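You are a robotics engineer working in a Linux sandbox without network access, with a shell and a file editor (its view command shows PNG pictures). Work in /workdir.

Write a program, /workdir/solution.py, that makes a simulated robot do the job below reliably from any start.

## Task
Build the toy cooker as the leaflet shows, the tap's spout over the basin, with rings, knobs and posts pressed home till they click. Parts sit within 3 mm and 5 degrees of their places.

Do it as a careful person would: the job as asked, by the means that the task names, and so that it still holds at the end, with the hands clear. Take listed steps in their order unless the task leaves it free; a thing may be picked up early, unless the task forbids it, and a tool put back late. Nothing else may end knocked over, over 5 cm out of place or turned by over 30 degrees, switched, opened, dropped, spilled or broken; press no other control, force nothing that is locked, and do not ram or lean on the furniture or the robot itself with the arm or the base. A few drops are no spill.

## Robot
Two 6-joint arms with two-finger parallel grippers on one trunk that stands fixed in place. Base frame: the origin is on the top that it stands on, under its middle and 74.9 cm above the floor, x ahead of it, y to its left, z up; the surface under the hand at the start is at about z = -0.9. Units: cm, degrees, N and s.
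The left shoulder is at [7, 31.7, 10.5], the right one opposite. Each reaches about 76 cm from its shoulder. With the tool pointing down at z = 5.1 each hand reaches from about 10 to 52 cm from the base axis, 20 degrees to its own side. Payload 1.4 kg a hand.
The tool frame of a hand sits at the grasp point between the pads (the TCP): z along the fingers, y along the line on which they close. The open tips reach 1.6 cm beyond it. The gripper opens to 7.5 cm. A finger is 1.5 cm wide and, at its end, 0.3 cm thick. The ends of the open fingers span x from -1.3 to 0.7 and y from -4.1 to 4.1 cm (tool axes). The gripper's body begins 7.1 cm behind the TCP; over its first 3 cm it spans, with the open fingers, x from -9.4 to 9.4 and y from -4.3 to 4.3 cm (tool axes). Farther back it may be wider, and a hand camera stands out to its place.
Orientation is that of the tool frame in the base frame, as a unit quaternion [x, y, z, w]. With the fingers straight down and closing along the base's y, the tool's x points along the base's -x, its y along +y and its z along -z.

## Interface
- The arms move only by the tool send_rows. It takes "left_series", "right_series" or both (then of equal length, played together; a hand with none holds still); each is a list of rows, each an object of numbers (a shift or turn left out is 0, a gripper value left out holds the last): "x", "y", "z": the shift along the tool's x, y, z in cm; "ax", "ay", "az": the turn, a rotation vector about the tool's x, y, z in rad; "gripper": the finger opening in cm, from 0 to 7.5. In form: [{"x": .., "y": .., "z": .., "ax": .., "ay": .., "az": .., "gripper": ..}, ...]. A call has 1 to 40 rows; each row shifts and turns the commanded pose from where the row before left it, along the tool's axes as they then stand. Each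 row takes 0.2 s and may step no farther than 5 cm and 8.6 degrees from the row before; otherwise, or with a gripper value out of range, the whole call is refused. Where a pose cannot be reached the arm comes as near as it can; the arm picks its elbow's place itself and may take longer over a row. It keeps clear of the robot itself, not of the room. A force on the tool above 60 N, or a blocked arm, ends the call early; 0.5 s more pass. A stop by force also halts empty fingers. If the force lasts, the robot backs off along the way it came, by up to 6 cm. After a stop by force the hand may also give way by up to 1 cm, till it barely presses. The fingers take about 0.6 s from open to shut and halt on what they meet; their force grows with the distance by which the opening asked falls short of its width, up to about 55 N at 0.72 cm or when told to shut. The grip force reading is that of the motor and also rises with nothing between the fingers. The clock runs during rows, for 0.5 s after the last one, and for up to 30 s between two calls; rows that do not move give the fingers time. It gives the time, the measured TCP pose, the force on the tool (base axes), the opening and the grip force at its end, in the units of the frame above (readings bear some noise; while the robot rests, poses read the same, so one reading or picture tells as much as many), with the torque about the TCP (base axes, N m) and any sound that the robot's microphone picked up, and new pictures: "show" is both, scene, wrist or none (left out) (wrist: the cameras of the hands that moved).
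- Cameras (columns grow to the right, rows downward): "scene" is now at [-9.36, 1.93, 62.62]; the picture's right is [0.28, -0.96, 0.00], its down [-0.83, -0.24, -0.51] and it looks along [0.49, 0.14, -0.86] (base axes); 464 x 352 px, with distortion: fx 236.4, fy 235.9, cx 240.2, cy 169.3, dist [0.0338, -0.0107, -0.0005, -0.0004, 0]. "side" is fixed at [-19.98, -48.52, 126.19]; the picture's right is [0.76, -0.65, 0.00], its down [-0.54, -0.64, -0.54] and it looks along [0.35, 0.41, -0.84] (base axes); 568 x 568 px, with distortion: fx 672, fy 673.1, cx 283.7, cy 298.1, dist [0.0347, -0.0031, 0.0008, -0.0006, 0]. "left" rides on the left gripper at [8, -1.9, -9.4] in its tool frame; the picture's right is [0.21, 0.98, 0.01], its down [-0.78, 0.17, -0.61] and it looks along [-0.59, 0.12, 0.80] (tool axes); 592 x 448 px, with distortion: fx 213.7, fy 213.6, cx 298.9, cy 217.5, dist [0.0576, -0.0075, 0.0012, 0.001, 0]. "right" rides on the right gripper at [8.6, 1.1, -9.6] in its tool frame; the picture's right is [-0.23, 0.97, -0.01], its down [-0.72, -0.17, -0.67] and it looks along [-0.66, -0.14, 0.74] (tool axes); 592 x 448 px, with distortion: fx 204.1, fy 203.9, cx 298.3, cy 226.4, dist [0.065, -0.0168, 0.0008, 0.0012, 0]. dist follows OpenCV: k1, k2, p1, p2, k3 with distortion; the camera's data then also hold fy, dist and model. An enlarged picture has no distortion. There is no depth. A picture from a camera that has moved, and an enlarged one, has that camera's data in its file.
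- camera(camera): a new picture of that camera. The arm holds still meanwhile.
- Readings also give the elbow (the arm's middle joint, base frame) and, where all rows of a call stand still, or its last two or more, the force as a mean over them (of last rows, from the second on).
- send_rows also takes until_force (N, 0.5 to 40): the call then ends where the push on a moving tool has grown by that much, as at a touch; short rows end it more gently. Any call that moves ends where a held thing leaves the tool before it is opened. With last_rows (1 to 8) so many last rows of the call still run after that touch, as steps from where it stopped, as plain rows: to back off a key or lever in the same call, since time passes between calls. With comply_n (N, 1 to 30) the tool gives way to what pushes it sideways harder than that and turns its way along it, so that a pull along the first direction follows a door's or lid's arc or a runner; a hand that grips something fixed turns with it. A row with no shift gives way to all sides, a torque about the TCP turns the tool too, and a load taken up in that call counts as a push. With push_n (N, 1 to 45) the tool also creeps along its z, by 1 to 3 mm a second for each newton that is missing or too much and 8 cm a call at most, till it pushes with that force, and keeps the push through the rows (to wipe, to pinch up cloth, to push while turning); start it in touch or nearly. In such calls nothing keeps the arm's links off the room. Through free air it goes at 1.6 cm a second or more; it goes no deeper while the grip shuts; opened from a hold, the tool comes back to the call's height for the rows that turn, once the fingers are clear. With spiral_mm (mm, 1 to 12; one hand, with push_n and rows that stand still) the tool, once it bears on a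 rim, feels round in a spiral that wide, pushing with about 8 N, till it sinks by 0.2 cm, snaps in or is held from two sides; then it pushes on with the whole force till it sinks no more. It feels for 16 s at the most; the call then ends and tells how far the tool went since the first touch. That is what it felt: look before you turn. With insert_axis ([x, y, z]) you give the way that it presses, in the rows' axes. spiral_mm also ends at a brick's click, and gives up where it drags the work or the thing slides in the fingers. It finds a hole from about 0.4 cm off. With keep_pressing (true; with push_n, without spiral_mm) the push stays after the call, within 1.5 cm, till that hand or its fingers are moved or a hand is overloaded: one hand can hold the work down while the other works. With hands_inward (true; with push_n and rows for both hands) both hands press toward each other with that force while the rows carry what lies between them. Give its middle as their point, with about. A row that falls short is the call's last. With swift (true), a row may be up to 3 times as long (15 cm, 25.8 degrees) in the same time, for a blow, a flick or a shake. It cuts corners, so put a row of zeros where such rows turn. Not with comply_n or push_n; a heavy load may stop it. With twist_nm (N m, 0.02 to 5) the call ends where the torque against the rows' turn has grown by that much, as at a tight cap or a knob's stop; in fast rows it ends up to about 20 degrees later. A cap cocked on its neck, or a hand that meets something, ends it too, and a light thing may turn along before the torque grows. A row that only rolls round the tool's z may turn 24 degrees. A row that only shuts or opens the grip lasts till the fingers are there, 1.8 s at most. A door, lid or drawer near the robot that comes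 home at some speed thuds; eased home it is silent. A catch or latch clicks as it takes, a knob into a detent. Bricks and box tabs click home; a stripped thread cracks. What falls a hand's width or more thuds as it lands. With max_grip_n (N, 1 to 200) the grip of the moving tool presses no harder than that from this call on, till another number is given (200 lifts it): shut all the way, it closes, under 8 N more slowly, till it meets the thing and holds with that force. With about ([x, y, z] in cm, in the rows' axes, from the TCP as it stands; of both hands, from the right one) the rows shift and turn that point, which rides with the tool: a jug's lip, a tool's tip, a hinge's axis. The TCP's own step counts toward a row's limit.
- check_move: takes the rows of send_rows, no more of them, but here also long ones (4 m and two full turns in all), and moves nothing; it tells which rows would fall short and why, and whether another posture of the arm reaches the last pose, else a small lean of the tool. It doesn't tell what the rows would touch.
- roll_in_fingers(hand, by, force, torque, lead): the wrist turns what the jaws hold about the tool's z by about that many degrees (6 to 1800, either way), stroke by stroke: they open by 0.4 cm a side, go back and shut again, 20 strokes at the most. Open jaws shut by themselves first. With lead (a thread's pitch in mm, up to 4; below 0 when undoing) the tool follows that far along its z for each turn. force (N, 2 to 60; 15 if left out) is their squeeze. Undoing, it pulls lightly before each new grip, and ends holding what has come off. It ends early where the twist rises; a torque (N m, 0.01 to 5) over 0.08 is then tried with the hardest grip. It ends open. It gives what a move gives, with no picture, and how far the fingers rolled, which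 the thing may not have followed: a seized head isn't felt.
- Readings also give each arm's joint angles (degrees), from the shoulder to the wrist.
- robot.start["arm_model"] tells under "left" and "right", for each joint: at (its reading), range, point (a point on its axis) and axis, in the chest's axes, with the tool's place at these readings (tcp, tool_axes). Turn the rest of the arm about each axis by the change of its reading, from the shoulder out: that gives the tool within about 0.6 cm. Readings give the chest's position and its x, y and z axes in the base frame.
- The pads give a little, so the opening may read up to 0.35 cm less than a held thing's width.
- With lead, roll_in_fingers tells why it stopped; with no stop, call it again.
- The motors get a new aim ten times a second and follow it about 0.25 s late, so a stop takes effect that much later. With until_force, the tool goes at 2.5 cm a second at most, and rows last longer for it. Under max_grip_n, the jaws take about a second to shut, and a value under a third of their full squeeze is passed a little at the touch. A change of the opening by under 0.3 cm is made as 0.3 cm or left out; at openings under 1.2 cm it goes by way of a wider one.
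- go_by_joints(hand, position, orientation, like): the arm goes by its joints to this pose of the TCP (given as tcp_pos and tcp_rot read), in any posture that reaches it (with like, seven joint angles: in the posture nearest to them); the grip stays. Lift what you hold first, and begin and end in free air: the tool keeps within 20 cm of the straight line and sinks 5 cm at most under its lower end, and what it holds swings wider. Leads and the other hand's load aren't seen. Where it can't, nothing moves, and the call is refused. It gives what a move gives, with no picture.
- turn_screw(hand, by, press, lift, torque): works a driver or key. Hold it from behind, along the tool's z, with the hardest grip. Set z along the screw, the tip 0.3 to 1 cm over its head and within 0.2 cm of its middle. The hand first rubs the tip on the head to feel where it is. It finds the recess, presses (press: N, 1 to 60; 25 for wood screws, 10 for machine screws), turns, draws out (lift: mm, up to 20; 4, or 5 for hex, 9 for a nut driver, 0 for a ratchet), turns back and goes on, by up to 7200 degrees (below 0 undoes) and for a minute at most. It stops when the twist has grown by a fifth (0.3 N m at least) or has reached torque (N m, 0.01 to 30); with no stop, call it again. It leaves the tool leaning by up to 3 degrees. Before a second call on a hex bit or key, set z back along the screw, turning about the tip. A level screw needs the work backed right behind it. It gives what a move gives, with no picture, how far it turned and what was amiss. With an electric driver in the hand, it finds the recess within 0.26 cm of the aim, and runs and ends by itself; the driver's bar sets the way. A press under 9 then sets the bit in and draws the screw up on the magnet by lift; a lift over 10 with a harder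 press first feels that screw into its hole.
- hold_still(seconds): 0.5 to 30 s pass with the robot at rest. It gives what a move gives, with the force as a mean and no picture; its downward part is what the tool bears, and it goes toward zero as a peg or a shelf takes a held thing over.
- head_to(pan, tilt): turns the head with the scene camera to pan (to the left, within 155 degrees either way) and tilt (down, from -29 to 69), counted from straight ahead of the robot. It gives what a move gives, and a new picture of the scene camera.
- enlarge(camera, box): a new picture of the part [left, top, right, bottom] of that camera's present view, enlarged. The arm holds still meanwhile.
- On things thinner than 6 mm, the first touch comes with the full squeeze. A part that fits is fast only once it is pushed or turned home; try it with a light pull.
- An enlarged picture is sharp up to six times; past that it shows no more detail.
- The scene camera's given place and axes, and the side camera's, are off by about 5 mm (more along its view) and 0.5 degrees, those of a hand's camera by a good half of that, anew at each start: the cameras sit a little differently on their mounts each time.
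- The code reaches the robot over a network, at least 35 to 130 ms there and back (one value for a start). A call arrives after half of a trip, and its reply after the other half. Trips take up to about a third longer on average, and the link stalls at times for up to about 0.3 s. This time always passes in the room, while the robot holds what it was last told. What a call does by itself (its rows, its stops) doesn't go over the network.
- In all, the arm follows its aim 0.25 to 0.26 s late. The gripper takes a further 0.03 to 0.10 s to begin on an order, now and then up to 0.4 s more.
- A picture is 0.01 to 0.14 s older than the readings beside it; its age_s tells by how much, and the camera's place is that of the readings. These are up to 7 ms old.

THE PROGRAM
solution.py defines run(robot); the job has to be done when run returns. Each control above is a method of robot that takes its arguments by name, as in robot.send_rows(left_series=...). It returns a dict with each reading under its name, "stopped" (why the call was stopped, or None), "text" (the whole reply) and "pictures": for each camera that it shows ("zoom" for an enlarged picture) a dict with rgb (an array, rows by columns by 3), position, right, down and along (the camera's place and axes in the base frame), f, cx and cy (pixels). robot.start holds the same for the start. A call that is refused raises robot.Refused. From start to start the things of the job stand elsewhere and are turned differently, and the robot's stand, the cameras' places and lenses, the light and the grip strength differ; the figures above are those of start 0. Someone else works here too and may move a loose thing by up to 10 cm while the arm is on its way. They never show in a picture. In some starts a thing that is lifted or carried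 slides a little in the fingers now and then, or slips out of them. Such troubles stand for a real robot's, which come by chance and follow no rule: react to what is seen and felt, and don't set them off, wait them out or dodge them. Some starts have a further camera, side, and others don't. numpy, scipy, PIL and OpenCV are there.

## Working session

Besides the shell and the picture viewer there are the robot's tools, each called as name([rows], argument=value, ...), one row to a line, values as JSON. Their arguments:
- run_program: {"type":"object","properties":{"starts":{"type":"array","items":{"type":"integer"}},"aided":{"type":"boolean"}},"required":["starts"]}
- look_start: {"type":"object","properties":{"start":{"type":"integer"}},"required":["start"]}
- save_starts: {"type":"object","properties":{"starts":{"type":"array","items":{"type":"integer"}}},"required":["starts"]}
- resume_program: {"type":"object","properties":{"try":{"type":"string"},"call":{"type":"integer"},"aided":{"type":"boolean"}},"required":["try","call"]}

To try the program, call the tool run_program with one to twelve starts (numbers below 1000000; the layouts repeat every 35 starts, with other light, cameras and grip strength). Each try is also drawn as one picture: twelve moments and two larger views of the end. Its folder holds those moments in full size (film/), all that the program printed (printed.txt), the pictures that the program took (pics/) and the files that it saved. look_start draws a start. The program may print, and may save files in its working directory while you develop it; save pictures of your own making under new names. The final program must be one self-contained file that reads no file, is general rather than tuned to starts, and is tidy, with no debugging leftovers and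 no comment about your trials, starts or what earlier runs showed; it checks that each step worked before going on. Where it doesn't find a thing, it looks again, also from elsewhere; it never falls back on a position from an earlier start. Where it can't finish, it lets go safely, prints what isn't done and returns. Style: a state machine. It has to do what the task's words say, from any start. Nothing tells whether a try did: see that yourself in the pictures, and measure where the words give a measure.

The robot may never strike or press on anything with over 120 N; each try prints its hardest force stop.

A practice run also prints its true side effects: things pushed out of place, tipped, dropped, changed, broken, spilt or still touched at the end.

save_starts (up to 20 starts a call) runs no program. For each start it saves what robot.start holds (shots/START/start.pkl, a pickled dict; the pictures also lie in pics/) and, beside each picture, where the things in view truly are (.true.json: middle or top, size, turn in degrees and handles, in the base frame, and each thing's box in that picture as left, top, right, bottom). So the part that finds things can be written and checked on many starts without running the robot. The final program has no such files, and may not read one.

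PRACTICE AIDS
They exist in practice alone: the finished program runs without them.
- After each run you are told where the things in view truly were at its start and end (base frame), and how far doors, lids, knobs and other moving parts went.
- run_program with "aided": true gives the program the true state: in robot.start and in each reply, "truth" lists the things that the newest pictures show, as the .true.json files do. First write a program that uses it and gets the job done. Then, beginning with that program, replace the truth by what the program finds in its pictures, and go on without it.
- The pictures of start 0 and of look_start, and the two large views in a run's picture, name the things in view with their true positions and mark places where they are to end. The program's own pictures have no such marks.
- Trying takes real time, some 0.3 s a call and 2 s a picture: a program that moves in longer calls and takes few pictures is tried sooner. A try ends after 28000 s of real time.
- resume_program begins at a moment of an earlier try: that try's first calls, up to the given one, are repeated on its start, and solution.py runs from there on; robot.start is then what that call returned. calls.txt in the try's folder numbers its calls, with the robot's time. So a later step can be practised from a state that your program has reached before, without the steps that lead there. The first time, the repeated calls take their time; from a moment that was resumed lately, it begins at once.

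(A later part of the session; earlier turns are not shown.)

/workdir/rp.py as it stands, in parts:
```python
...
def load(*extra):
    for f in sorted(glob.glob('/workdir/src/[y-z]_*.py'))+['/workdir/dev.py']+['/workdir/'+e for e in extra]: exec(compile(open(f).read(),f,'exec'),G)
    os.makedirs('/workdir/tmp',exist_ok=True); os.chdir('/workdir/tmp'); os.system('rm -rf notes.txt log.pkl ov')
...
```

```bash
cd /workdir && cat src/f_survey.py
```

```text
# ---------------------------------------------------------------- finding things

def filled_rest(kinds):
    """The rest with the parts that start in it."""
    d, scale = REST, kinds["rest"].scale
    return [Thing(kinds["rest"], np.eye(4))] + [
        Thing(kinds[name], shift(*np.multiply((x, y, d["floor"]), scale)), "rest") for name, x, y in
        (("board", 0, d["board_y"]), ("post", -d["post_x"], d["post_y"]), ("post", d["post_x"], d["post_y"]))]


def sliding(things, reach, degrees, height=0.1):
    """The play of things that stand on the table as one."""
    upright = things[0].kind.round and abs(things[0].pose[2, 2]) > 0.9
    return Play(things, shift(*things[0].middle), (reach, reach, height), (0, 0, 0 if upright else degrees))


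def leaning(thing, degrees=3.0):
    """The play of a part that stands loosely in a slot."""
    return Play([thing], thing.pose @ shift(z=0.8), (0.15, 0.08, 0.03),
                (degrees, degrees, 2) if thing.kind.name == "post" else (degrees, 0.1, 0.3))


class Finder:
    """Looks for things on the table: first by their colours, then by their outlines."""

    def __init__(self, room):
        self.room, self.refuted = room, {}              # by kind and camera, where a closer look has found nothing

    def cells(self, step, round_about=(25, 0), reach=95):
        """Points on the free part of the table that the arms can get at."""
        points = grid(*[np.arange(-reach, reach + 0.01, step)] * 2, [self.room.table]) + (*round_about[:2], 0)
        free = (self.room.inset(points) > 1) & (length(points[:, :2] - round_about[:2]) <= reach)
        free &= np.min([length(points[:, :2] - base[:2]) for base in ARM_BASES.values()], 0) < 85
        free &= box_distance(points, ROBOT_BOXES) > 1.5
        for thing in self.room.at("table"):
            free &= box_distance(carry(inverse(thing.pose), points + (0, 0, 1)), thing.kind.boxes[:1]) > 0.4
        return points[free]

    def concealed(self, points, eyes):
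        """Which points the robot's feet or one of the things hide from the eyes."""
        out = hidden(points, eyes, [prism(np.array(middle), np.array(half)) for middle, half in ROBOT_BOXES[:6]])
        for thing in self.room.at("table", "rest"):
            if thing.kind.radius > 6:
                view = inverse(thing.pose)
                out |= hidden(carry(view, points), carry(view, eyes), thing.kind.solids[:1])
        return out

    def top_view(self, pictures, maps, height=0.0):
        """The highest value that the pictures' maps have at that height over each cell of the room's grid."""
        cells = np.insert(np.indices(Room.CELLS[:2], float).reshape(2, -1).T, 2, self.room.table + height, 1) + Room.CORNER
        return np.max([lookup(image, picture.pixels(cells)) for picture, image in zip(pictures, maps)],
                      0).reshape(Room.CELLS[:2])

    def map_table(self, pictures):
        top = ndimage.binary_opening(self.top_view(pictures, [p.colour("table") for p in pictures]) > 0.6, iterations=1)
        labels, count = ndimage.label(top)
        sizes = np.bincount(labels[top], minlength=count + 1)
        if sizes.max() < 1000:
            raise Trouble("the table is not to be seen")
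        cells = np.argwhere(sizes[labels] > 120) + Room.CORNER[:2]
        corners = cv2.boxPoints(cv2.minAreaRect(cells.astype(np.float32)))
        self.room.edges = ConvexHull(corners).equations - (0, 0, 1)

    def map_clutter(self, pictures):
        """Takes whatever is neither table nor known for an obstacle, as high as the pictures allow it to be."""
        strange = [np.pad(cv2.morphologyEx(((p.colour("table")[1:-1, 1:-1] < 0.2) & ~p.covered(self.room.things, 0.9))
                                           .astype(np.uint8), cv2.MORPH_OPEN, np.ones((5, 5))), 1) for p in pictures]
        inside = self.room.inset(np.moveaxis(np.indices(Room.CELLS[:2]), 0, -1) + Room.CORNER[:2]) > 2.5
        standing = ndimage.binary_opening(inside & (self.top_view(pictures, strange) > 0))
        tallest = 2 * ndimage.maximum_filter(ndimage.distance_transform_edt(standing), 15)
        heights = np.zeros(Room.CELLS[:2])
        for height in range(int(tallest.max())):
            standing &= (self.top_view(pictures, strange, height) > 0) & (height < tallest)
            heights += standing
        self.room.set_clutter(heights)

    def candidates(self, group, lies, pictures, cells, count):
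        """The poses on these cells at which a group of things has the right colours, the best first."""
        kind, found = group[0].kind, []
        members = [(t.kind, inverse(group[0].pose) @ t.pose) for t in group if t.place in ("table", "rest")]
        stands = [turn(Z, yaw * DEG) @ lie for lie in lies
                  for yaw in ([0] if kind.round and abs(lie[2, 2]) > 0.9 else range(0, 360, 12))]
        for picture in pictures:
            known = np.pad(picture.covered(self.room.things), 1)
            maps = [np.where(known, np.float32(0.2), picture.colour(part.colour)) for part, _ in members]
            for stand in stands:
                probes = cells[:, None] + carry(stand @ members[-1][1], members[-1][0].skin[:3])
                poses = shift(*cells[lookup(maps[-1], picture.pixels(probes)).mean(1) > 0.25].T) @ stand
                scores = np.mean([colour_match(picture, part, inverse(picture.pose) @ poses @ place, image)
                                  for (part, place), image in zip(members, maps)], 0)
                best = np.argsort(-scores)[:300 // len(stands) + 10]
                found += [(scores[i], poses[i]) for i in best if scores[i] > 0.15]
        chosen, middle = [], shift(*kind.middle)
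        for _, pose in sorted(found, key=lambda pair: -pair[0]):
            if len(chosen) < count:
                distances, angles = gap(np.reshape(chosen, (-1, 4, 4)) @ middle, pose @ middle)
                if not ((distances < 0.25 * kind.radius + 1.5) & (angles < 30 * DEG)).any():
                    chosen.append(pose)
        return chosen

    def match(self, group, picture, reach, degrees, rounds):
        """Fits a group to a picture near where it stands; gives a merit from 0 to 1, and the fit."""
        plays = [sliding(group, reach, degrees)] + [leaning(thing) for thing in group if thing.place == "rest"]
        fit = Fit([picture], group, plays, self.room.things).search(group[:4], rounds, 200 * len(plays)).polish()
        return np.mean([fit.quality(thing) * ramp(fit.colour(thing), 0.05, 0.4) for thing in group[:len(plays)]]), fit

    def confirm(self, group, view, camera):
        """Whether a group still stands where it did, as far as a view or else a closer look can tell."""
        merit, fit = self.match(group, view, 0.2, 1, 0)
        fit.undo()
        if merit < 0.4 and len(fit.matches[group[0]]) > 25:
            merit, fit = self.match(group, camera.zoom(group[0].corners, 3), 0.4, 4, 6)
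            if merit > 0.3 and group[0].kind.entry:
                return True
            fit.undo()
            note("confirm", group[0].kind.name, "%.2f" % merit)  #D
            return merit > 0.3
        return True

    def recognise(self, group, picture, near):
        """The merit of the best fit of a group near a point, and the poses of its things."""
        kind, best = group[0].kind, (0, [])
        cells = self.cells(0.7 + kind.radius / 30, near, 3)
        for i, lie in enumerate(kind.lies):
            trust = 0.75 if kind.round and i else 1                     # plain sides fit more easily than the top
            for pose in self.candidates(group, [lie], [picture], cells, 5 if kind.name == "tap" else 3):
                if best[0] < 0.7 * trust:
                    things = [Thing(t.kind, pose @ inverse(group[0].pose) @ t.pose, t.place) for t in group]
                    merit = trust * self.match(things, picture, 0.4 + kind.radius / 25, 8, 5)[0]
                    best = max(best, (merit, [thing.pose for thing in things]), key=lambda pair: pair[0])
        return best

    def find(self, group, views, camera, least=0.38):
        """Takes closer looks at the likely places in the views till a missing group is recognised."""
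        kind, looked_at, best = group[0].kind, [], (least, None)
        refuted = self.refuted.setdefault((kind.name, camera), [])
        for pose in self.candidates(group, kind.lies, views, self.cells(0.8 + kind.radius / 18), 60):
            middle = Thing(kind, pose).middle
            if len(looked_at) < 4 and best[0] < 0.5 and all(length(middle - p) > 3 for p in refuted + looked_at):
                looked_at.append(middle)
                corners = [carry(pose @ inverse(group[0].pose) @ t.pose, t.kind.corners) for t in group]
                merit, poses = self.recognise(group, camera.zoom(np.vstack(corners), 3), middle)
                note("  look", kind.name, middle[:2], "%.2f" % merit)  #D
                best = max(best, (merit, poses), key=lambda pair: pair[0])
                if merit < least - 0.1:
                    refuted.append(middle)
        if best[1]:
            for thing, pose in zip(group, best[1]):
                thing.pose = pose
            self.room.missing.remove(group)
            self.room.things += group
            note("FOUND", kind.name, group[0].middle[:2], "%.2f" % best[0], group[0].pose[2, :3])  #D

    def find_missing(self, views, camera):
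        for group in sorted(self.room.missing, key=lambda group: (group[0].kind.name == "tap", -group[0].kind.radius)):
            self.find(group, views, camera)

    def find_sized(self, make, views, camera):
        """Finds a thing whose size is not known yet."""
        kind, best, pictures = make(1.0), (0.2, []), []
        for pose in self.candidates([Thing(kind, np.eye(4))], kind.lies, views, self.cells(2), 4):
            thing = Thing(kind, pose)
            if not pictures or length(thing.middle - pictures[-1][1]) > 5:
                if best[0] > 0.5:
                    break
                pictures.append((camera.zoom(carry(pose, kind.corners), 5), thing.middle))
            picture, eye = pictures[-1][0], pictures[-1][0].pose[:3, 3]
            sight = shift(*thing.middle)
            sight[:3, :3] = np.transpose([*halo(eye - thing.middle, 4)[:2], unit(eye - thing.middle)])
            fit = Fit([picture], [thing], [Play([thing], sight, (0, 0, 4.5), 0), sliding([thing], kind.radius / 10, 8, 0)])
            if fit.search([thing], 9, 600).polish(0.5).quality(thing) > best[0]:
                foot = (thing.pose @ inverse(kind.lies[0]))[:3, 3]
                sized = make((eye[2] - self.room.table) / (eye[2] - foot[2]))
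                pose = shift(*eye + sized.scale * (foot - eye)) @ turn(Z, heading(thing.pose)) @ sized.lies[0]
                best = fit.quality(thing), [Thing(sized, pose)]
        note("SIZED", kind.name, "%.2f" % best[0], [(t.middle[:2], round(t.kind.scale, 3)) for t in best[1]])  #D
        self.room.things += best[1]


# ---------------------------------------------------------------- calibration

class Calibration:
    """Works out from views of the block how the joints' readings and the cameras' mounts are off, and the toy's size."""
    BLOCK_SPREADS = np.array([2, 2, 0.6, 2 * DEG, 0.03])                # place, heading, size
    HEAD_SPREADS = np.array([[0.5, 0.5, 0.9, 0.5 * DEG, 0.5 * DEG, 0.5 * DEG],          # the camera's mount
                             [0.8, 0.8, 0.2, 0.7 * DEG, 1.0 * DEG, 0]])                 # the mast's foot
    ARM_SPREADS = np.array([np.array([1.2, 1.0, 1.5, 2.8, 2.5, 2.8]) * DEG,             # the joints' zeros
                            [0.25, 0.25, 0.25, 0.3 * DEG, 0.3 * DEG, 0.3 * DEG],        # the camera's mount
                            [0.4, 0.4, 0.3, 0.7 * DEG, 1.3 * DEG, 0],                   # the arm's foot
                            0.3 * SAG + 0.03 * DEG, 0.5 * BACKLASH])
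    UNSTEADY = np.r_[[0.05] * 3, [0.13 * DEG] * 3]                      # what no calibration explains

    def __init__(self, room, head, block):
        self.room, self.head, self.block = room, head, block
        self.first = np.r_[block.pose[:2, 3], room.table, heading(block.pose), block.kind.scale]
        self.sightings = {camera: [] for camera in [head] + room.arms}
        self.values = np.zeros(17 + self.ARM_SPREADS.size * len(room.arms))

    def postures(self, arm, planner, count):
        """Postures, unlike each other and near the block, from which a hand's camera sees it."""
        top = carry(self.block.pose, self.block.kind.points[self.block.kind.points[:, 2] == 0][::9])
        q, eyes, seen = planner.lookouts(arm, top, 60, 40000)
        q, away = q[seen.mean(1) > 0.85], length(eyes - top.mean(0))[seen.mean(1) > 0.85]
        if len(q) < count:
            raise Trouble(f"the {arm.side} hand's camera cannot be brought to see the block")
        chosen = [np.argsort(away)[len(q) // 2]]
        while len(chosen) < count:
            unlike = length((q[:, None] - q[chosen]) * (1.3, 1, 1, 1, 1, 0.6)).min(1)
            chosen.append((unlike / (away + 25)).argmax())
        return q[chosen]

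    def add(self, camera, picture, shifts, degrees):
        """Measures the camera's pose, which may be off by that much, against the block; tells whether it could."""
        frame = picture.pose if camera is self.head else camera.tool
        lever, play = inverse(picture.pose) @ frame, Play([picture], frame, shifts, degrees)
        fit = Fit([picture], [self.block], [play], self.room.things)
        for _ in range(3):
            fit.undo()
            if fit.search([self.block], 11, 700).polish(0.4).quality(self.block) > 0.55:
                break
        note("sight", camera.name, "q %.2f" % fit.quality(self.block), fit.values * play.spreads / np.repeat((1, DEG), 3))  #D
        if fit.quality(self.block) > 0.45:
            doubt = np.linalg.inv(fit.knowledge + 0.01 * np.eye(6)) * np.outer(play.spreads, play.spreads)
            relative = inverse(self.block.pose) @ picture.pose
            relative[:3, 3] /= self.block.kind.scale
            weights = np.linalg.inv(np.linalg.cholesky(2 * doubt + np.diag(self.UNSTEADY ** 2)))
            self.sightings[camera].append((picture.given, camera.slack, relative, lever, weights))
            self.solve()
        return fit.quality(self.block) > 0.45

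    def check(self, pan, tilt):
        """Adds a view of the head, turned by that much from the block, which must not have moved meanwhile."""
        self.head.turn_to(*self.head.angles_for(self.block.middle, (pan, tilt)))
        if not self.add(self.head, self.head.zoom(self.block.corners, 2), 0.5, 0.5):
            raise Trouble("the block is not where it was")

    def adopt(self, values):
        own = values[5:17].reshape(2, 6) * self.HEAD_SPREADS
        self.head.mount_error, self.head.base = own[0], twist(own[1])
        for arm, own in zip(self.room.arms, values[17:].reshape(-1, 5, 6) * self.ARM_SPREADS):
            arm.offsets, arm.mount_error, arm.base = own[0], own[1], arm.given_base @ twist(own[2])
            arm.sag, arm.backlash = SAG + own[3], abs(BACKLASH + own[4])
        x, y, self.room.table, yaw, scale = self.first + values[:5] * self.BLOCK_SPREADS
        return shift(x, y, self.room.table + BLOCK["high"] * scale) @ turn(Z, yaw), scale

    def misses(self, values):
        pose, scale = self.adopt(values)
        out = [values]
        for camera, sightings in self.sightings.items():
            if sightings:
                given, slack, relative, lever, weights = (np.array(column) for column in zip(*sightings))
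                relative[:, :3, 3] *= scale
                miss = untwist(inverse(pose @ relative @ lever) @ camera.true_pose(given, slack) @ lever)
                miss = weights @ miss[..., None]
                out.append((miss / (1 + (miss ** 2).sum(1, keepdims=True) / 40) ** 0.3).ravel())
        return np.concatenate(out)

    def solve(self):
        self.values = least_squares(self.misses, self.values, method="lm", xtol=1e-4, ftol=1e-5).x
        self.block.pose, scale = self.adopt(self.values)
        self.block.kind = make_block(scale)
```

```bash
cd /workdir && cat src/g_hands.py
```

```text
# ---------------------------------------------------------------- handling the parts

def misfit(thing, pose):
    """How far a part is off a pose: sideways, upward, and by what angle."""
    miss = untwist(inverse(pose) @ thing.kind.nearest_twin(thing.pose, pose))
    return length(miss[:2]), miss[2], length(miss[3:])


class Handling:
    """The skills of the hands, each of which measures before it acts and checks what it did."""

    def __init__(self, room, head, planner):
        self.room, self.head, self.planner = room, head, planner

    def block_plays(self, frame, reach=0.25):
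        built = self.room.group(self.room.block)
        return [Play(built, frame, 0.1, 0.15), sliding(built, reach, 3 * reach, 0)]

    # -- taking a part

    def locate(self, arm, thing):
        """Measures, from close by, a thing that is to be taken."""
        room = self.room
        anchor = thing if thing.place == "table" else room.named("rest")[0] if thing.place == "rest" else room.block
        things = room.group(anchor) if thing.place == "rest" else list(dict.fromkeys([anchor, thing]))
        pictures = [arm.zoom(thing.corners, 2.0)] + [arm.look() for _ in things[1:2]]
        for doubt in (1, 3):
            if thing.place == "socket":
                plays = self.block_plays(arm.tool, 0.25 * doubt) + [leaning(thing, doubt)]
            else:
                plays = [sliding(room.group(anchor), 0.45 * doubt, 20 * doubt / anchor.kind.radius, 0.15)]
                plays += [leaning(other, 1.5) for other in things[1:]]
            fit = Fit(pictures, things, plays, room.things).search(things, 6 + doubt).search([thing], 5).polish()
            note("locate", thing.kind.name, "q %.2f c %.2f" % (fit.quality(thing), fit.colour(thing)), change(fit, thing)); overlay(fit, "%03d_locate" % pictures[0].call)  #D
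            if fit.quality(thing) > 0.55 - 0.07 * doubt and fit.colour(thing) > 0.05:
                return
            fit.undo()
        room.lose(room.group(anchor))
        raise Trouble(f"the {thing.kind.name} is not where it was")

    def grasp(self, arm, thing, grasp):
        """Brings the open fingers round a thing, measuring it twice on the way, and shuts them."""
        hold = thing.kind.grasps[grasp]
        arm.set_jaws(jaw_room(thing.kind, grasp, True))
        arm.hover(thing.pose @ hold @ shift(z=-3.5))
        self.locate(arm, thing)
        arm.descend(thing.pose @ hold @ shift(z=-3.5))
        arm.slide(thing.pose @ hold @ shift(z=-2))
        arm.settle(0.15, 1)
        self.locate(arm, thing)
        arm.slide(thing.pose @ hold)
        arm.settle(0.1, 3)
        note("at grasp", untwist(inverse(thing.pose @ hold) @ arm.tool) / np.repeat((1, DEG), 3))  #D
        if gap(arm.tool, arm.target)[0] > 0.6:
            raise Trouble(f"the fingers do not get down to the {thing.kind.name}")
        arm.set_jaws(0, thing.kind.squeeze)
        note("width", arm.opening, "%.2f" % thing.kind.widths[grasp], untwist(inverse(thing.pose @ hold) @ arm.tool) / np.repeat((1, DEG), 3))  #D

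    def take(self, thing, move):
        arm, kind, thing.pose = move.arm, thing.kind, move.source
        self.grasp(arm, thing, move.grasp)
        if not -0.45 < arm.opening - kind.widths[move.grasp] < 0.45 or arm.opening < 0.15:
            raise Trouble(f"the fingers did not get hold of the {kind.name}")
        miss = untwist(inverse(arm.tool) @ thing.pose @ kind.grasps[move.grasp]) * (1, 0, 1, 0, 1, 0)
        lift, grasp = self.room.lift_for(thing), kind.settles[move.grasp]
        arm.pick_up(thing, grasp, twist(miss) @ inverse(kind.grasps[grasp]))
        arm.slide(shift(z=lift) @ arm.target, 0.6)
        arm.rise(2)

    def open_up(self, arm):
        arm.set_jaws(arm.opening + 1.2)
        arm.slide(arm.target @ shift(z=-4))

    def let_go(self, arm, place):
        arm.load.place, arm.load = place, None
        self.open_up(arm)

    def withdraw(self, arm):
        """Frees an arm from whatever it was at, and finds out whether it still holds its part."""
        thing = arm.load
        if thing:
            arm.set_jaws(0, thing.kind.squeeze)
            if arm.has_lost_load:
                thing.place, arm.load = "table", None
                self.room.lose([thing])
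        arm.relax()
        if not thing:
            self.open_up(arm)
        arm.rise(4)
        arm.resync()

    def slide_block(self, arm, grasp, pose):
        """Pinches the block by a wall of the basin's hole and slides it to a pose, checking where it has got to."""
        block = self.room.block
        self.grasp(arm, block, grasp)
        for _ in range(3):
            if arm.opening < 2.5:
                raise Trouble("the fingers have no hold of the block")
            pose[2, 3], before = block.pose[2, 3], arm.tool
            steps = int(np.dot(gap(block.pose, pose), (1, 15)) / 1.5)
            if steps > 0:
                way = blend(block.pose, pose, np.minimum(np.arange(1, steps + 4) / steps, 1))
                arm.haul(shift(z=0.4) @ way @ inverse(block.pose) @ arm.target, 6)
                arm.relax()
                moved = arm.tool @ inverse(before) @ block.pose
                block.pose = shift(*moved[:2, 3], pose[2, 3]) @ turn(Z, heading(moved))
                self.locate(arm, block)
                note("drag", untwist(inverse(pose) @ block.pose)[[0, 1, 5]] / (1, 1, DEG), untwist(inverse(block.pose @ block.kind.grasps[grasp]) @ arm.tool) / np.repeat((1, DEG), 3), arm.opening, arm.force)  #D
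        self.open_up(arm)
        self.locate(arm, block)

    # -- putting it down

    def guides(self, kind):
        """The parts on the block that take a part of this kind."""
        return [post for post in self.room.named("post") if post.place == "home" and kind.name in ("board", "plank")]

    def seat_for(self, kind, on_block):
        """Where a part has to go, which for the board and the plank follows the tops of the posts."""
        block, posts = self.room.block, self.guides(kind)
        if len(posts) < 2:
            return block.pose @ on_block
        left, right = sorted(((inverse(block.pose) @ post.pose @ shift(z=POST["shoulder"] * kind.scale))[:3, 3]
                              for post in posts), key=lambda top: top[0])
        middle = shift(*(left + right)[:2] / 2) @ turn(Z, np.arctan2(*(right - left)[1::-1]))
        return block.pose @ middle @ shift(*-on_block[:2, 3]) @ on_block

    def bring_witness(self, arm, points):
        """Takes the other hand's camera to where it sees these points from the side, past the working arm."""
        other = self.room.other(arm)
        postures, eyes, seen = self.planner.lookouts(other, points, 50, 20000)
        centres, radii = arm.balls(arm.q[None], arm.opening)
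        merits = [(row & ~behind_balls(points - eye, centres[0] - eye, radii + 1)).mean()
                  - (length(eye - points[0]) + eye[2]) / 150 for eye, row in zip(eyes, seen)]
        if max(merits, default=0) > 0.2:
            other.travel(postures[np.argmax(merits)], 5)

    def fit_on_block(self, arm, thing, pictures, doubt):
        block, guides = self.room.block, self.guides(thing.kind)
        plays = self.block_plays(arm.tool, 0.15 + 0.1 * doubt) + [leaning(post, 0.4) for post in guides]
        plays += [Play([picture], block.pose, 0.25, 0.3) for picture in pictures[2:]]
        if thing.place == "hand":
            plays.append(Play([thing], arm.tool, (0.15 * doubt, 0.06, 0.15 * doubt), (0.8, 2.5 * doubt, 0.8)))
        else:
            plays.append(Play([thing], thing.pose @ shift(z=thing.kind.entry / 2), np.multiply((0.1, 0.1, 0.3), doubt),
                              1.5 * doubt))
        fit = Fit(pictures, [block, thing] + guides, plays, self.room.things)
        fit.search([block], 6).search([thing], 5 + doubt).polish(0.15)
        note("measure q %.2f %.2f n %d %d" % (fit.quality(block), fit.quality(thing), len(fit.matches[block]), len(fit.matches[thing])), "blk", change(fit, block), "part", change(fit, thing)); overlay(fit, "%03d_measure%d" % (pictures[0].call, doubt))  #D
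        return fit

    def measure(self, arm, thing, on_block):
        """Measures the block, and a part in the hand or on the block, in the same pictures."""
        block, kind, other = self.room.block, thing.kind, self.room.other(arm)
        near = np.vstack([thing.corners, carry(block.pose @ on_block, kind.corners)])
        pictures = [arm.look(), arm.zoom(near[near[:, 2] < near[:, 2].min() + 13], 1.5), self.head.zoom(near, 3)]
        if not other.stowed:
            pictures.append(other.zoom(near, 3))
        fit = self.fit_on_block(arm, thing, pictures, 1)
        if min(fit.quality(block), fit.quality(thing)) < 0.6:           # one of them may have slid
            values = fit.undo()
            wide = self.fit_on_block(arm, thing, pictures, 4)
            if wide.quality(block) + wide.quality(thing) > fit.quality(block) + fit.quality(thing) + 0.07:
                fit, values = wide, wide.values
            fit.adopt(values)
        if fit.quality(block) < 0.45:
            fit.undo()
            self.room.lose(self.room.group(block))
            raise Trouble("the block is not where it was")
        if thing.place == "hand":
            arm.grip = inverse(arm.tool) @ thing.pose
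        return misfit(thing, self.seat_for(kind, on_block))

    def put_down(self, arm, pose, place="table"):
        thing = arm.load
        arm.hover(shift(z=3) @ pose @ inverse(arm.grip))
        arm.descend(shift(z=2) @ pose @ inverse(arm.grip))
        for _ in range(8):
            if arm.held_up < 0.45:
                arm.step_down(np.clip(thing.pose[2, 3] - pose[2, 3], 0.35, 0.8))
        self.let_go(arm, place)
        thing.pose = pose

    def enter(self, arm, seat):
        """Lowers the part onto its seat, the more slowly the more it strays; tells whether it went in."""
        thing, mouth = arm.load, shift(z=arm.load.kind.entry) @ seat
        feet = thing.kind.corners[:8] * (not thing.kind.round, 0, 0)
        arm.slide(shift(z=0.95) @ mouth @ inverse(arm.grip), 0.4)
        for _ in range(26):
            height = thing.pose[2, 3] - mouth[2, 3]
            astray = length((carry(thing.pose, feet) - carry(mouth, feet))[:, :2]).max() > 0.08
            note("  enter", untwist(inverse(mouth) @ thing.pose) / np.repeat((1, DEG), 3), "%.2f" % arm.held_up, arm.force)  #D
            if height < -0.45 or arm.held_up > 1.3:
                break
            arm.step_down(0.3 if height < 0.1 else 0.07 if astray else 0.18)
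        return height < -0.45

    def push_home(self, arm, on_block, clicks):
        """Lowers the part, and presses it if it has to click; tells whether it is far enough in to be let go."""
        thing, kind, seat = arm.load, arm.load.kind, self.room.block.pose @ on_block
        for _ in range(30):
            height = thing.pose[2, 3] - seat[2, 3] - kind.drop
            note("  lower", untwist(inverse(seat) @ thing.pose) / np.repeat((1, DEG), 3), "%.2f" % arm.held_up, arm.force)  #D
            if height < 0 or arm.held_up > 1.4 or arm.clicks > clicks:
                break
            arm.step_down(np.clip(height, 0.3, 0.8))
        if kind.clicks and arm.clicks == clicks:
            arm.bear_down(thing.pose[:3, 3], CLICK_FORCE)
        arm.relax()
        thing.clicked = arm.clicks > clicks
        return thing.clicked or all(np.less(self.measure(arm, thing, on_block), (0.35, kind.drop + 0.6, 6 * DEG)))

    def insert(self, arm, on_block, place):
        """Puts the part in at a pose on the block; where it does not go in, it is tried a little to each side."""
        thing, kind, above = arm.load, arm.load.kind, shift(z=arm.load.kind.entry + 1.1)
        arm.hover(above @ self.seat_for(kind, on_block) @ inverse(arm.grip), 4)
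        self.measure(arm, thing, on_block)
        for attempt, aside in enumerate([(0, 0)] * 2 + list(0.16 * halo(np.array([0, 0, 1.0]), 5)[:, :2])):
            arm.descend(above @ self.seat_for(kind, on_block) @ inverse(arm.grip))
            if attempt == (0 if kind.name == "tap" else 1):
                self.bring_witness(arm, thing.corners[:8])
            self.measure(arm, thing, on_block)
            seat, clicks = self.seat_for(kind, on_block), arm.clicks
            if self.enter(arm, shift(*aside) @ seat) and self.push_home(arm, on_block, clicks):
                self.let_go(arm, place)
                thing.pose = self.seat_for(kind, on_block)
                return
            arm.relax()
            arm.slide(shift(z=(above @ seat - thing.pose)[2, 3]) @ arm.target)
            arm.rise(1)
        raise Trouble(f"the {kind.name} does not go in")

    def press(self, arm, thing, tool):
        """Presses a part down with the shut fingers, which touch it at that pose."""
        clicks = arm.clicks
        arm.set_jaws(0)
        arm.hover(shift(z=1.5) @ tool, 4)
        arm.descend(shift(z=1.5) @ tool)
        for _ in range(16):
            if arm.held_up < 1.0:
                arm.step_down(0.4)
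        arm.bear_down((arm.tool @ shift(z=FINGER_TIP))[:3, 3], CLICK_FORCE if thing.kind.clicks else 12)
        thing.clicked |= arm.clicks > clicks
        arm.relax()
        arm.rise(4)
```

```bash
cd /workdir && cat src/z_job.py; cat src/dev.py 2>/dev/null || cat dev.py
```

```text
# ---------------------------------------------------------------- the job

State = Enum("State", "PARK ORIENT CALIBRATE SURVEY EXPLORE ARRANGE CHOOSE TAKE PLACE CHECK PRESS RECOVER GIVE_UP DONE")


class Job:
    """The state machine: each state is a method that does its work and returns the next state."""
    PATIENCE = 8                                        # troubles in one step before the job is given up

    def __init__(self, robot):
        self.robot, self.room = robot, Room()
        self.room.arms = [Arm(robot, self.room, side) for side in ARM_BASES]
        self.head = Head(robot, self.room)
        self.finder, self.planner = Finder(self.room), Planner(self.room)
        self.handling = Handling(self.room, self.head, self.planner)
        self.kinds, self.views, self.steps, self.troubles = {}, [], list(STEPS), 0
        self.stand, self.slides = None, 0               # where the block is to be slid, and how often it has been
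        self.thing, self.move, self.on_block, self.presses = None, None, None, 0
        self.state = State.PARK

    def run(self):
        while self.state is not State.DONE:
            snapshot(self)  #D
            try:
                self.state = getattr(self, self.state.name.lower())()
            except (Trouble, self.robot.Refused) as trouble:
                note("TROUBLE", trouble)  #D
                print(f"{self.state.name.lower()}: {str(trouble)[:100]}")
                self.troubles += 1
                if self.state in (State.TAKE, State.PLACE, State.CHECK):
                    self.thing.shunned[self.move.arm, self.move.grasp] += 1
                self.state = State.RECOVER if self.troubles < self.PATIENCE else State.GIVE_UP

    def stow(self, but=None):
        """Folds the empty arms out of the way; one that holds a part waits over where it took it."""
        for arm in self.room.arms:
            if arm is not but and not arm.stowed:
                if arm.load:
                    arm.hover(shift(z=4) @ arm.load.origin.pose @ inverse(arm.grip))
                else:
                    arm.rise(3)
                    arm.travel(STOWED)

    # -- getting to know the place

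    def park(self):
        """Lifts both hands clear of whatever they start next to, and folds the arms out of the head's view."""
        for arm in self.room.arms:
            arm.rise(12)
            for q in np.r_[arm.aim[0], STOWED[1:3], arm.aim[3:]], STOWED:
                arm.swing(np.linspace(arm.aim, q, 60))
            arm.resync()
        return State.ORIENT

    def orient(self):
        """Finds the table and the large things, well enough to move about."""
        room, finder = self.room, self.finder
        self.stow()
        views = self.head.look_round()
        finder.map_table(views)
        room.things = []
        for make in (make_block, make_leaflet):
            finder.find_sized(make, views, self.head)
        room.missing = [filled_rest(make_kinds(room.block.kind.scale))]
        finder.find_missing(views, self.head)
        finder.map_clutter(views)
        return State.CALIBRATE

    def calibrate(self):
        """Looks at the block from many sides to learn how far the readings are off, and how large the toy is."""
        room, block = self.room, self.room.block
        calibration = Calibration(room, self.head, block)
        calibration.check(0, 0)
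        for arm in room.arms:
            for q in calibration.postures(arm, self.planner, 10):
                arm.travel(q, 5)
                seen = len(calibration.sightings[arm])
                picture = arm.look() if seen < 2 else arm.zoom(block.corners, 2.5)
                if not calibration.add(arm, picture, 0.4 + 1.6 / (seen + 1), 0.8 + 2.7 / (seen + 1)):
                    arm.travel(STOWED, 5)
                    calibration.check(0, 0)
            arm.travel(STOWED, 5)
            if len(calibration.sightings[arm]) < 7:
                raise Trouble(f"the {arm.side} hand's camera has not seen the block often enough")
        for pan, tilt in (40, 10), (-40, 10), (0, -15):
            calibration.check(pan, tilt)
        for arm in room.arms: note(arm.side, arm.offsets / DEG, arm.mount_error[:3], untwist(inverse(arm.given_base) @ arm.base) / np.repeat((1, DEG), 3), arm.backlash / DEG)  #D
        note("chi", (calibration.misses(calibration.values)[len(calibration.values):].reshape(-1, 6) ** 2).sum(1).round(0), "L", block.kind.scale * 27, room.table)  #D
        self.kinds = make_kinds(block.kind.scale)
        room.things, self.finder.refuted = [block], {}
        room.missing = [filled_rest(self.kinds)] + [[Thing(self.kinds[name], np.eye(4))] for name, _ in STEPS
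                                                    if name not in ("post", "board")]
        return State.SURVEY

    def survey(self):
        """Checks that everything still is where it was, and looks for what is missing."""
        room, finder = self.room, self.finder
        self.stow()
        self.views = self.head.look_round([5])
        for thing in room.at("table"):
            if thing.kind.name in self.kinds and not finder.confirm(room.group(thing), self.views[0], self.head):
                room.lose(room.group(thing))
        if room.missing:
            self.views += self.head.look_round([50, -50])
            if not room.named("leaflet"):
                finder.map_table(self.views)
                finder.find_sized(make_leaflet, self.views, self.head)
            finder.find_missing(self.views, self.head)
            finder.map_clutter(self.views)
        return State.EXPLORE if room.missing else State.ARRANGE

    def explore(self):
        """Looks for what is still missing with the hands' cameras, first where the head cannot see."""
        room, finder, lookouts = self.room, self.finder, []
        cells = finder.cells(3.5) + (0, 0, 0.5)
        unseen = np.where(finder.concealed(cells, self.views[0].pose[None, :3, 3])
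                          | self.views[0].behind_robot(carry(inverse(self.views[0].pose), cells)), 1, 0.05)
        for arm in room.arms:
            if not arm.load:
                postures, eyes, seen = self.planner.lookouts(arm, cells, 42, 1500)
                rows, columns = seen.nonzero()
                seen[rows, columns] = ~finder.concealed(cells[columns], eyes[rows])
                lookouts += [(arm, q, row) for q, row in zip(postures, seen)]
        for _ in range(12):
            if room.missing and lookouts:
                arm, q, seen = max(lookouts, key=lambda lookout: unseen @ lookout[2])
                unseen[seen] *= 0.03
                self.stow(but=arm)
                arm.travel(q, 5)
                finder.find_missing([arm.look()], arm)
        self.stow()
        finder.map_clutter(self.views)
        finder.refuted = {}
        return State.ARRANGE

    def arrange(self):
        """Slides the bare block to where the arms can build on it, once the small parts are out of its way."""
        room, block = self.room, self.room.block
        if room.at("home", "socket", "hand") or self.slides >= 3:
            return State.CHOOSE
        if self.stand is None:
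            self.stand = self.planner.better_stand(block, self.steps)
        if self.stand is None:
            return State.CHOOSE
        cost, arm, grasp, aside = self.planner.drag(block, self.stand)
        note("STAND", (self.stand - block.pose)[:2, 3], "%.0f" % np.degrees(heading(inverse(block.pose) @ self.stand)), cost, grasp, [t.kind.name for t in aside])  #D
        if aside:
            self.thing = aside[0]
            way = [Thing(block.kind, pose) for pose in blend(block.pose, self.stand, np.linspace(0, 1, 5))]
            cost, self.move = self.planner.way_aside(self.thing, way)
            if np.isfinite(cost):
                return State.TAKE
        stand, self.stand, self.slides = self.stand, None, self.slides + 1
        if np.isfinite(cost):
            self.stow(but=arm)
            self.handling.slide_block(arm, grasp, stand)
        return State.SURVEY

    # -- one step of the leaflet

    def choose(self):
        """Picks the part, the arm and the grasp for the next step."""
        if not self.steps:
            self.stow()
            print("The cooker is built.")
            return State.DONE
        room, name = self.room, self.steps[0][0]
        loose, goals = self.planner.open_step(self.steps)
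        for thing in room.at("hand"):
            cost, self.move = self.planner.route(thing, goals[0]) if thing in loose else (np.inf, self.move)
            if not np.isfinite(cost) or (thing.origin.place == "table" and self.troubles % 2 == 0):
                self.move = self.planner.way_aside(thing, [])[1] or self.move._replace(target=thing.origin)
            self.on_block = inverse(room.block.pose) @ self.move.target.pose
            return State.PLACE
        if not loose:
            raise Trouble(f"the {name} is not to be found")
        self.thing, (cost, self.move) = allot(room.at("socket") or loose, goals, self.planner.route)
        if not np.isfinite(cost):
            raise Trouble(f"the {name} is out of reach")
        note("CHOSE", name, "%.1f" % cost, self.move.arm.side, self.move.grasp, self.move.target.place, "tilt %.0f" % np.degrees(np.arccos(-self.thing.kind.grasps[self.move.grasp][2, 2])))  #D
        self.on_block = inverse(room.block.pose) @ self.move.target.pose
        return State.TAKE

    def take(self):
        self.stow(but=self.move.arm)
        self.thing.origin = Spot(self.move.source, self.thing.place, 0)
        self.handling.take(self.thing, self.move)
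        return State.PLACE

    def place(self):
        arm, spot = self.move.arm, self.move.target
        if spot.place in ("table", "rest"):
            self.handling.put_down(arm, spot.pose, spot.place)
        else:
            self.handling.insert(arm, self.on_block, spot.place)
        self.presses = 0
        return State.CHECK if spot.place == "home" else State.SURVEY

    def check(self):
        """Measures how the part sits, and decides whether it needs pressing or has to be put in anew."""
        thing = self.thing
        aside, height, angle = self.handling.measure(self.move.arm, thing, self.on_block)
        note("SEATED", thing.kind.name, "%.2f %.2f %.1f" % (aside, height, angle / DEG), thing.clicked)  #D
        straight = aside < 0.28 and angle < 4.5 * DEG
        if thing.clicked or (straight and height < 0.22 and (self.presses == 2 or not thing.kind.clicks)):
            self.steps.pop(0)
            self.troubles = 0
            return State.SURVEY
        if straight and self.presses < 2:
            return State.PRESS
        thing.place = "socket"
        raise Trouble(f"the {thing.kind.name} does not sit right")

    def press(self):
        self.presses += 1
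        tool = self.planner.pressing(self.move.arm, self.thing)
        if tool is not None:
            self.handling.press(self.move.arm, self.thing, tool)
        return State.CHECK

    # -- when something has gone wrong

    def recover(self):
        for arm in self.room.arms:
            if not arm.stowed:
                self.handling.withdraw(arm)
        self.finder.refuted = {}
        return State.SURVEY if self.kinds else State.ORIENT

    def give_up(self):
        try:
            for arm in self.room.arms:
                if arm.load:
                    self.handling.withdraw(arm)
                if arm.load:
                    self.handling.put_down(arm, *arm.load.origin[:2])
            self.stow()
        except (Trouble, self.robot.Refused) as trouble:
            print(f"The hands could not be cleared: {trouble}")
        print("Not put in:", ", ".join(name for name, _ in self.steps))
        return State.DONE


def run(robot):
    Job(robot).run()


# ================================================================ DEV ONLY
import pickle, time, os, sys, traceback
np.set_printoptions(precision=2,suppress=True,linewidth=200)
_LOG=[]; _T0=[0]
def note(*a):
    with open('notes.txt','a') as f: print('[%d %.0f]'%(len(_LOG)-1+_BASE[0],time.process_time()-_T0[0]),*a,file=f)
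class Recorder:
    def __init__(s,robot):
        s._r=robot; s.start=robot.start; s.Refused=robot.Refused; _T0[0]=time.process_time(); s._add('start',{},robot.start)
    def _add(s,n,k,r):
        for c,p in r.get('pictures',{}).items(): p['call']=len(_LOG)+_BASE[0]
        e=(n,k,{a:({c:{x:y for x,y in p.items() if x!='rgb'} for c,p in b.items()} if a=='pictures' else b) for a,b in r.items()})
        _LOG.append(e)
        with open('log.pkl','ab') as f: pickle.dump(e,f)
    def __getattr__(s,n):
        def f(**k):
            try: r=getattr(s._r,n)(**k)
            except s.Refused as e: note('REFUSED',n,str(e)[:300]); raise
            s._add(n,k,r)
            if r.get('stopped'): note('STOPPED',r['stopped'])
            if r.get('heard'): note('HEARD',r['heard'])
            return r
        return f
def true_things():
    out=[]
    for n,k,r in _LOG[::-1]:
        if r.get('truth'): return r['truth']
    return out
def overlay(fit,name,things=None):
    os.makedirs('ov',exist_ok=True)
    for j,p in enumerate(fit.pictures):
        im=p.rgb[:,:,::-1].copy(); k=2 if p.warp.any() else 1.3; im=cv2.resize(im,None,fx=k,fy=k,interpolation=cv2.INTER_CUBIC)
        for pic,t,pts,nr in fit.sights(things or fit.things,400):
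            if pic is p:
                u=p.pixels(carry(t.pose,pts)); d,c=p.seek(u,nr,np.full(len(u),3.0))
                for a,dd,cc in zip(u,d,c): cv2.circle(im,tuple(np.round(((a+.5)*k-.5)*16).astype(int)),14,(0,255,0) if cc>.4 and abs(dd)<1.2 else (255,0,255),-1,cv2.LINE_AA,4)
        cv2.imwrite('ov/%s_%d.jpg'%(name,j),im,[1,88])
_pinit=Picture.__init__
def _pi(s,data,*a): _pinit(s,data,*a); s.call=data.get('call',-1)
Picture.__init__=_pi
def guarded(f):
    def g(robot):
        try: f(robot)
        except Exception: note(traceback.format_exc()); print('CRASH')
    return g
def change(fit,t):
    a=fit.start[t]@shift(*t.kind.middle); b=t.pose@shift(*t.kind.middle)
    return np.r_[(b-a)[:3,3],untwist(b@inverse(a))[3:]/DEG]
class _P(pickle.Pickler):
    def persistent_id(s,o):
        if isinstance(o,type) and globals().get(o.__name__) is o and o.__module__==Thing.__module__: return ('cls',o.__name__)
        t=type(o).__name__
        if t=='Recorder': return ('robot',)
        if t=='Kind': return ('kind',o.name,float(o.scale))
        if t=='State': return ('state',o.name)
        if t=='Picture': return ('none',)
def snapshot(job):
    os.makedirs('st',exist_ok=True); note('==',job.state.name)
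    with open('st/%04d_%s.pkl'%(len(_LOG)-1+_BASE[0],job.state.name),'wb') as f:
        c=job.room.clutter; job.room.clutter=None; _P(f).dump(job); job.room.clutter=c
    if globals().get('STOP') and STOP(job): raise SystemExit
def restore(f,robot):
    cache={}
    class U(pickle.Unpickler):
        def persistent_load(s,p):
            if p[0]=='cls': return globals()[p[1]]
            if p[0]=='robot': return robot
            if p[0]=='state': return State[p[1]]
            if p[0]=='kind':
                if p[1]=='leaflet': return make_leaflet(p[2])
                if p[2] not in cache: cache[p[2]]=make_kinds(p[2])
                return cache[p[2]][p[1]]
    job=U(open(f,'rb')).load(); job.room.set_clutter(job.room.heights); return job
_BASE=[0]
def run(robot):
    robot=Recorder(robot)
    try:
        if globals().get('RESUME'):
            _BASE[0]=int(os.path.basename(RESUME)[:4]); job=restore(RESUME,robot)
            if globals().get('PATCH'): PATCH(job)
        else: job=Job(robot)
        globals()['JOB']=job; job.run()
    except SystemExit: pass
    except Exception: note(traceback.format_exc()); print('CRASH')
```

```bash
cd /workdir && cat py; cat lib.py; cat x4.py; ./py <<'E'
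import pickle,re
D=pickle.load(open('runs/017_start12/self.pkl','rb'))
print(len(D))
from collections import Counter
for d in D[:3]: print(d[0],d[1],d[2].shape,d[3][:900]); print()
print(Counter(re.sub(r'[-\d.]+','#',x) for d in D for x in d[3].split('\n')).most_common(12))
E
```

```text
#!/bin/bash
# run a python snippet from stdin with /workdir on the path
cd /workdir; PYTHONPATH=/workdir:$PYTHONPATH python3 - "$@"
"""dev: load the src modules into one namespace"""
import os,glob,sys,types,pickle,json,time
os.environ['OMP_NUM_THREADS']=os.environ['OPENBLAS_NUM_THREADS']='1'
for _f in sorted(glob.glob('/workdir/src/[a-x]_*.py')): exec(compile(open(_f).read(),_f,'exec'),globals())
np.set_printoptions(precision=2,suppress=True,linewidth=200)
G=globals()
def run(robot):
    import re
    job=Job(robot); job.park(); out=[]; rg=np.random.default_rng(int(os.getcwd().split('start')[-1])); t0=time.time()
    while len(out)<900 and time.time()-t0<480:
        a=job.room.arms[rg.integers(2)]; mast=rg.random()<.4; c=np.zeros(2) if mast else a.base[:2,3]
        ang=rg.uniform(-np.pi,np.pi); d=np.array([np.cos(ang),np.sin(ang)]); z=rg.choice([1.5,1.5,rg.uniform(1,25)])
        Rm=turn(Z,rg.uniform(-np.pi,np.pi))@turn(Y,-rg.uniform(-35,50)*DEG)@POINTING_DOWN
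        P=c+np.outer(np.linspace(24,4,29),d); q=joints_for(a.base,shift(P[:,0],P[:,1],z)@Rm)
        ok=((q>JOINT_LOW+.03)&(q<JOINT_HIGH-.03)).all(1)&np.r_[True,abs(np.diff(q,axis=0)).max(1)<.3]; n=len(ok) if ok.all() else ok.argmin()
        if n<12: continue
        q=q[:n]; C,r=a.balls(q[[0,-1]],7.5); cl=(box_distance(C[:,:-9],ROBOT_BOXES)-r[:-9]).min(1)
        if cl[0]<4 or cl[1]>3: continue
        mid=np.r_[0,q[0,1:]]; Q=np.vstack([np.linspace(a.command,mid,7),np.linspace(mid,q[0],6)[1:-1],q]); T=tool_at(a.base,Q)
        rows=[dict(zip(("x","y","z","ax","ay","az"),map(float,s))) for s in untwist(inverse(T[:-1])@T[1:])]
        try: r=robot.check_move(**{a.side+'_series':rows})['text']
        except robot.Refused as e: r='REFUSED '+str(e)
        out.append((a.side,mast,Q[1:],r))
    pickle.dump(out,open('self.pkl','wb')); print(len(out))
900
right False (39, 6) right hand would fall short: row 24, 25, 26, 27, 28, 29, 30, 31, 32, 33, 34, 35, 36, 37, 38, 39 (row 24: the arm would meet the robot's body; short by 0.4 cm and 0.0 degrees; no clear posture reaches the last pose from here)

left True (39, 6) left hand would fall short: row 24, 25, 26, 27, 28, 29, 30, 31, 32, 33, 34, 35, 36, 37, 38, 39 (row 24: the arm would meet the robot's body; short by 1.0 cm and 0.0 degrees; no clear posture reaches the last pose from here)

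left False (39, 6) left hand would fall short: row 29, 30, 31, 32, 33, 34, 35, 36, 37, 38, 39 (row 29: the arm would meet the robot's body; short by 0.8 cm and 0.0 degrees; no clear posture reaches the last pose from here)

[('every row is in reach', 46), ("left hand would fall short: row #, #, #, #, #, #, #, #, #, #, #, #, # (row #: the arm would meet the robot's body; short by # cm and # degrees; no clear posture reaches the last pose from here)", 43), ("right hand would fall short: row #, #, #, #, #, #, #, #, #, #, #, #, # (row #: the arm would meet the robot's body; short by # cm and # degrees; no clear posture reaches the last pose from here)", 37), ("right hand would fall short: row #, #, #, #, #, #, #, #, #, #, #, #, #, #, #, # (row #: the arm would meet the robot's body; short by # cm and # degrees; no clear posture reaches the last pose from here)", 33), ("right hand would fall short: row #, #, #, #, #, #, #, #, #, #, #, # (row #: the arm would meet the robot's body; short by # cm and # degrees; no clear posture reaches the last pose from here)", 33), ("right hand would fall short: row #, #, #, #, #, #, #, #, #, #, #, #, #, #, #, #, #, #, #, #, #, #, #, #, #, #, #, #, #, # (row #: the arm would meet the robot's body; short by # cm and # degrees; no clear posture reaches the last pose from here)", 33), ("right hand would fall short: row #, #, #, #, #, #, #, #, #, #, # (row #: the arm would meet the robot's body; short by # cm and # degrees; no clear posture reaches the last pose from here)", 30), ("right hand would fall short: row #, #, #, #, #, #, #, #, #, # (row #: the arm would meet the robot's body; short by # cm and # degrees; no clear posture reaches the last pose from here)", 28), ("left hand would fall short: row #, #, #, #, #, #, #, #, #, #, #, #, #, #,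 #, #, #, #, #, #, #, #, #, #, #, #, #, #, #, # (row #: the arm would meet the robot's body; short by # cm and # degrees; no clear posture reaches the last pose from here)", 27), ("left hand would fall short: row #, #, #, #, #, #, #, #, #, # (row #: the arm would meet the robot's body; short by # cm and # degrees; no clear posture reaches the last pose from here)", 27), ("left hand would fall short: row #, #, #, #, #, #, #, #, #, #, #, # (row #: the arm would meet the robot's body; short by # cm and # degrees; no clear posture reaches the last pose from here)", 27), ("left hand would fall short: row #, #, #, #, #, #, #, #, #, #, # (row #: the arm would meet the robot's body; short by # cm and # degrees; no clear posture reaches the last pose from here)", 26)]
```

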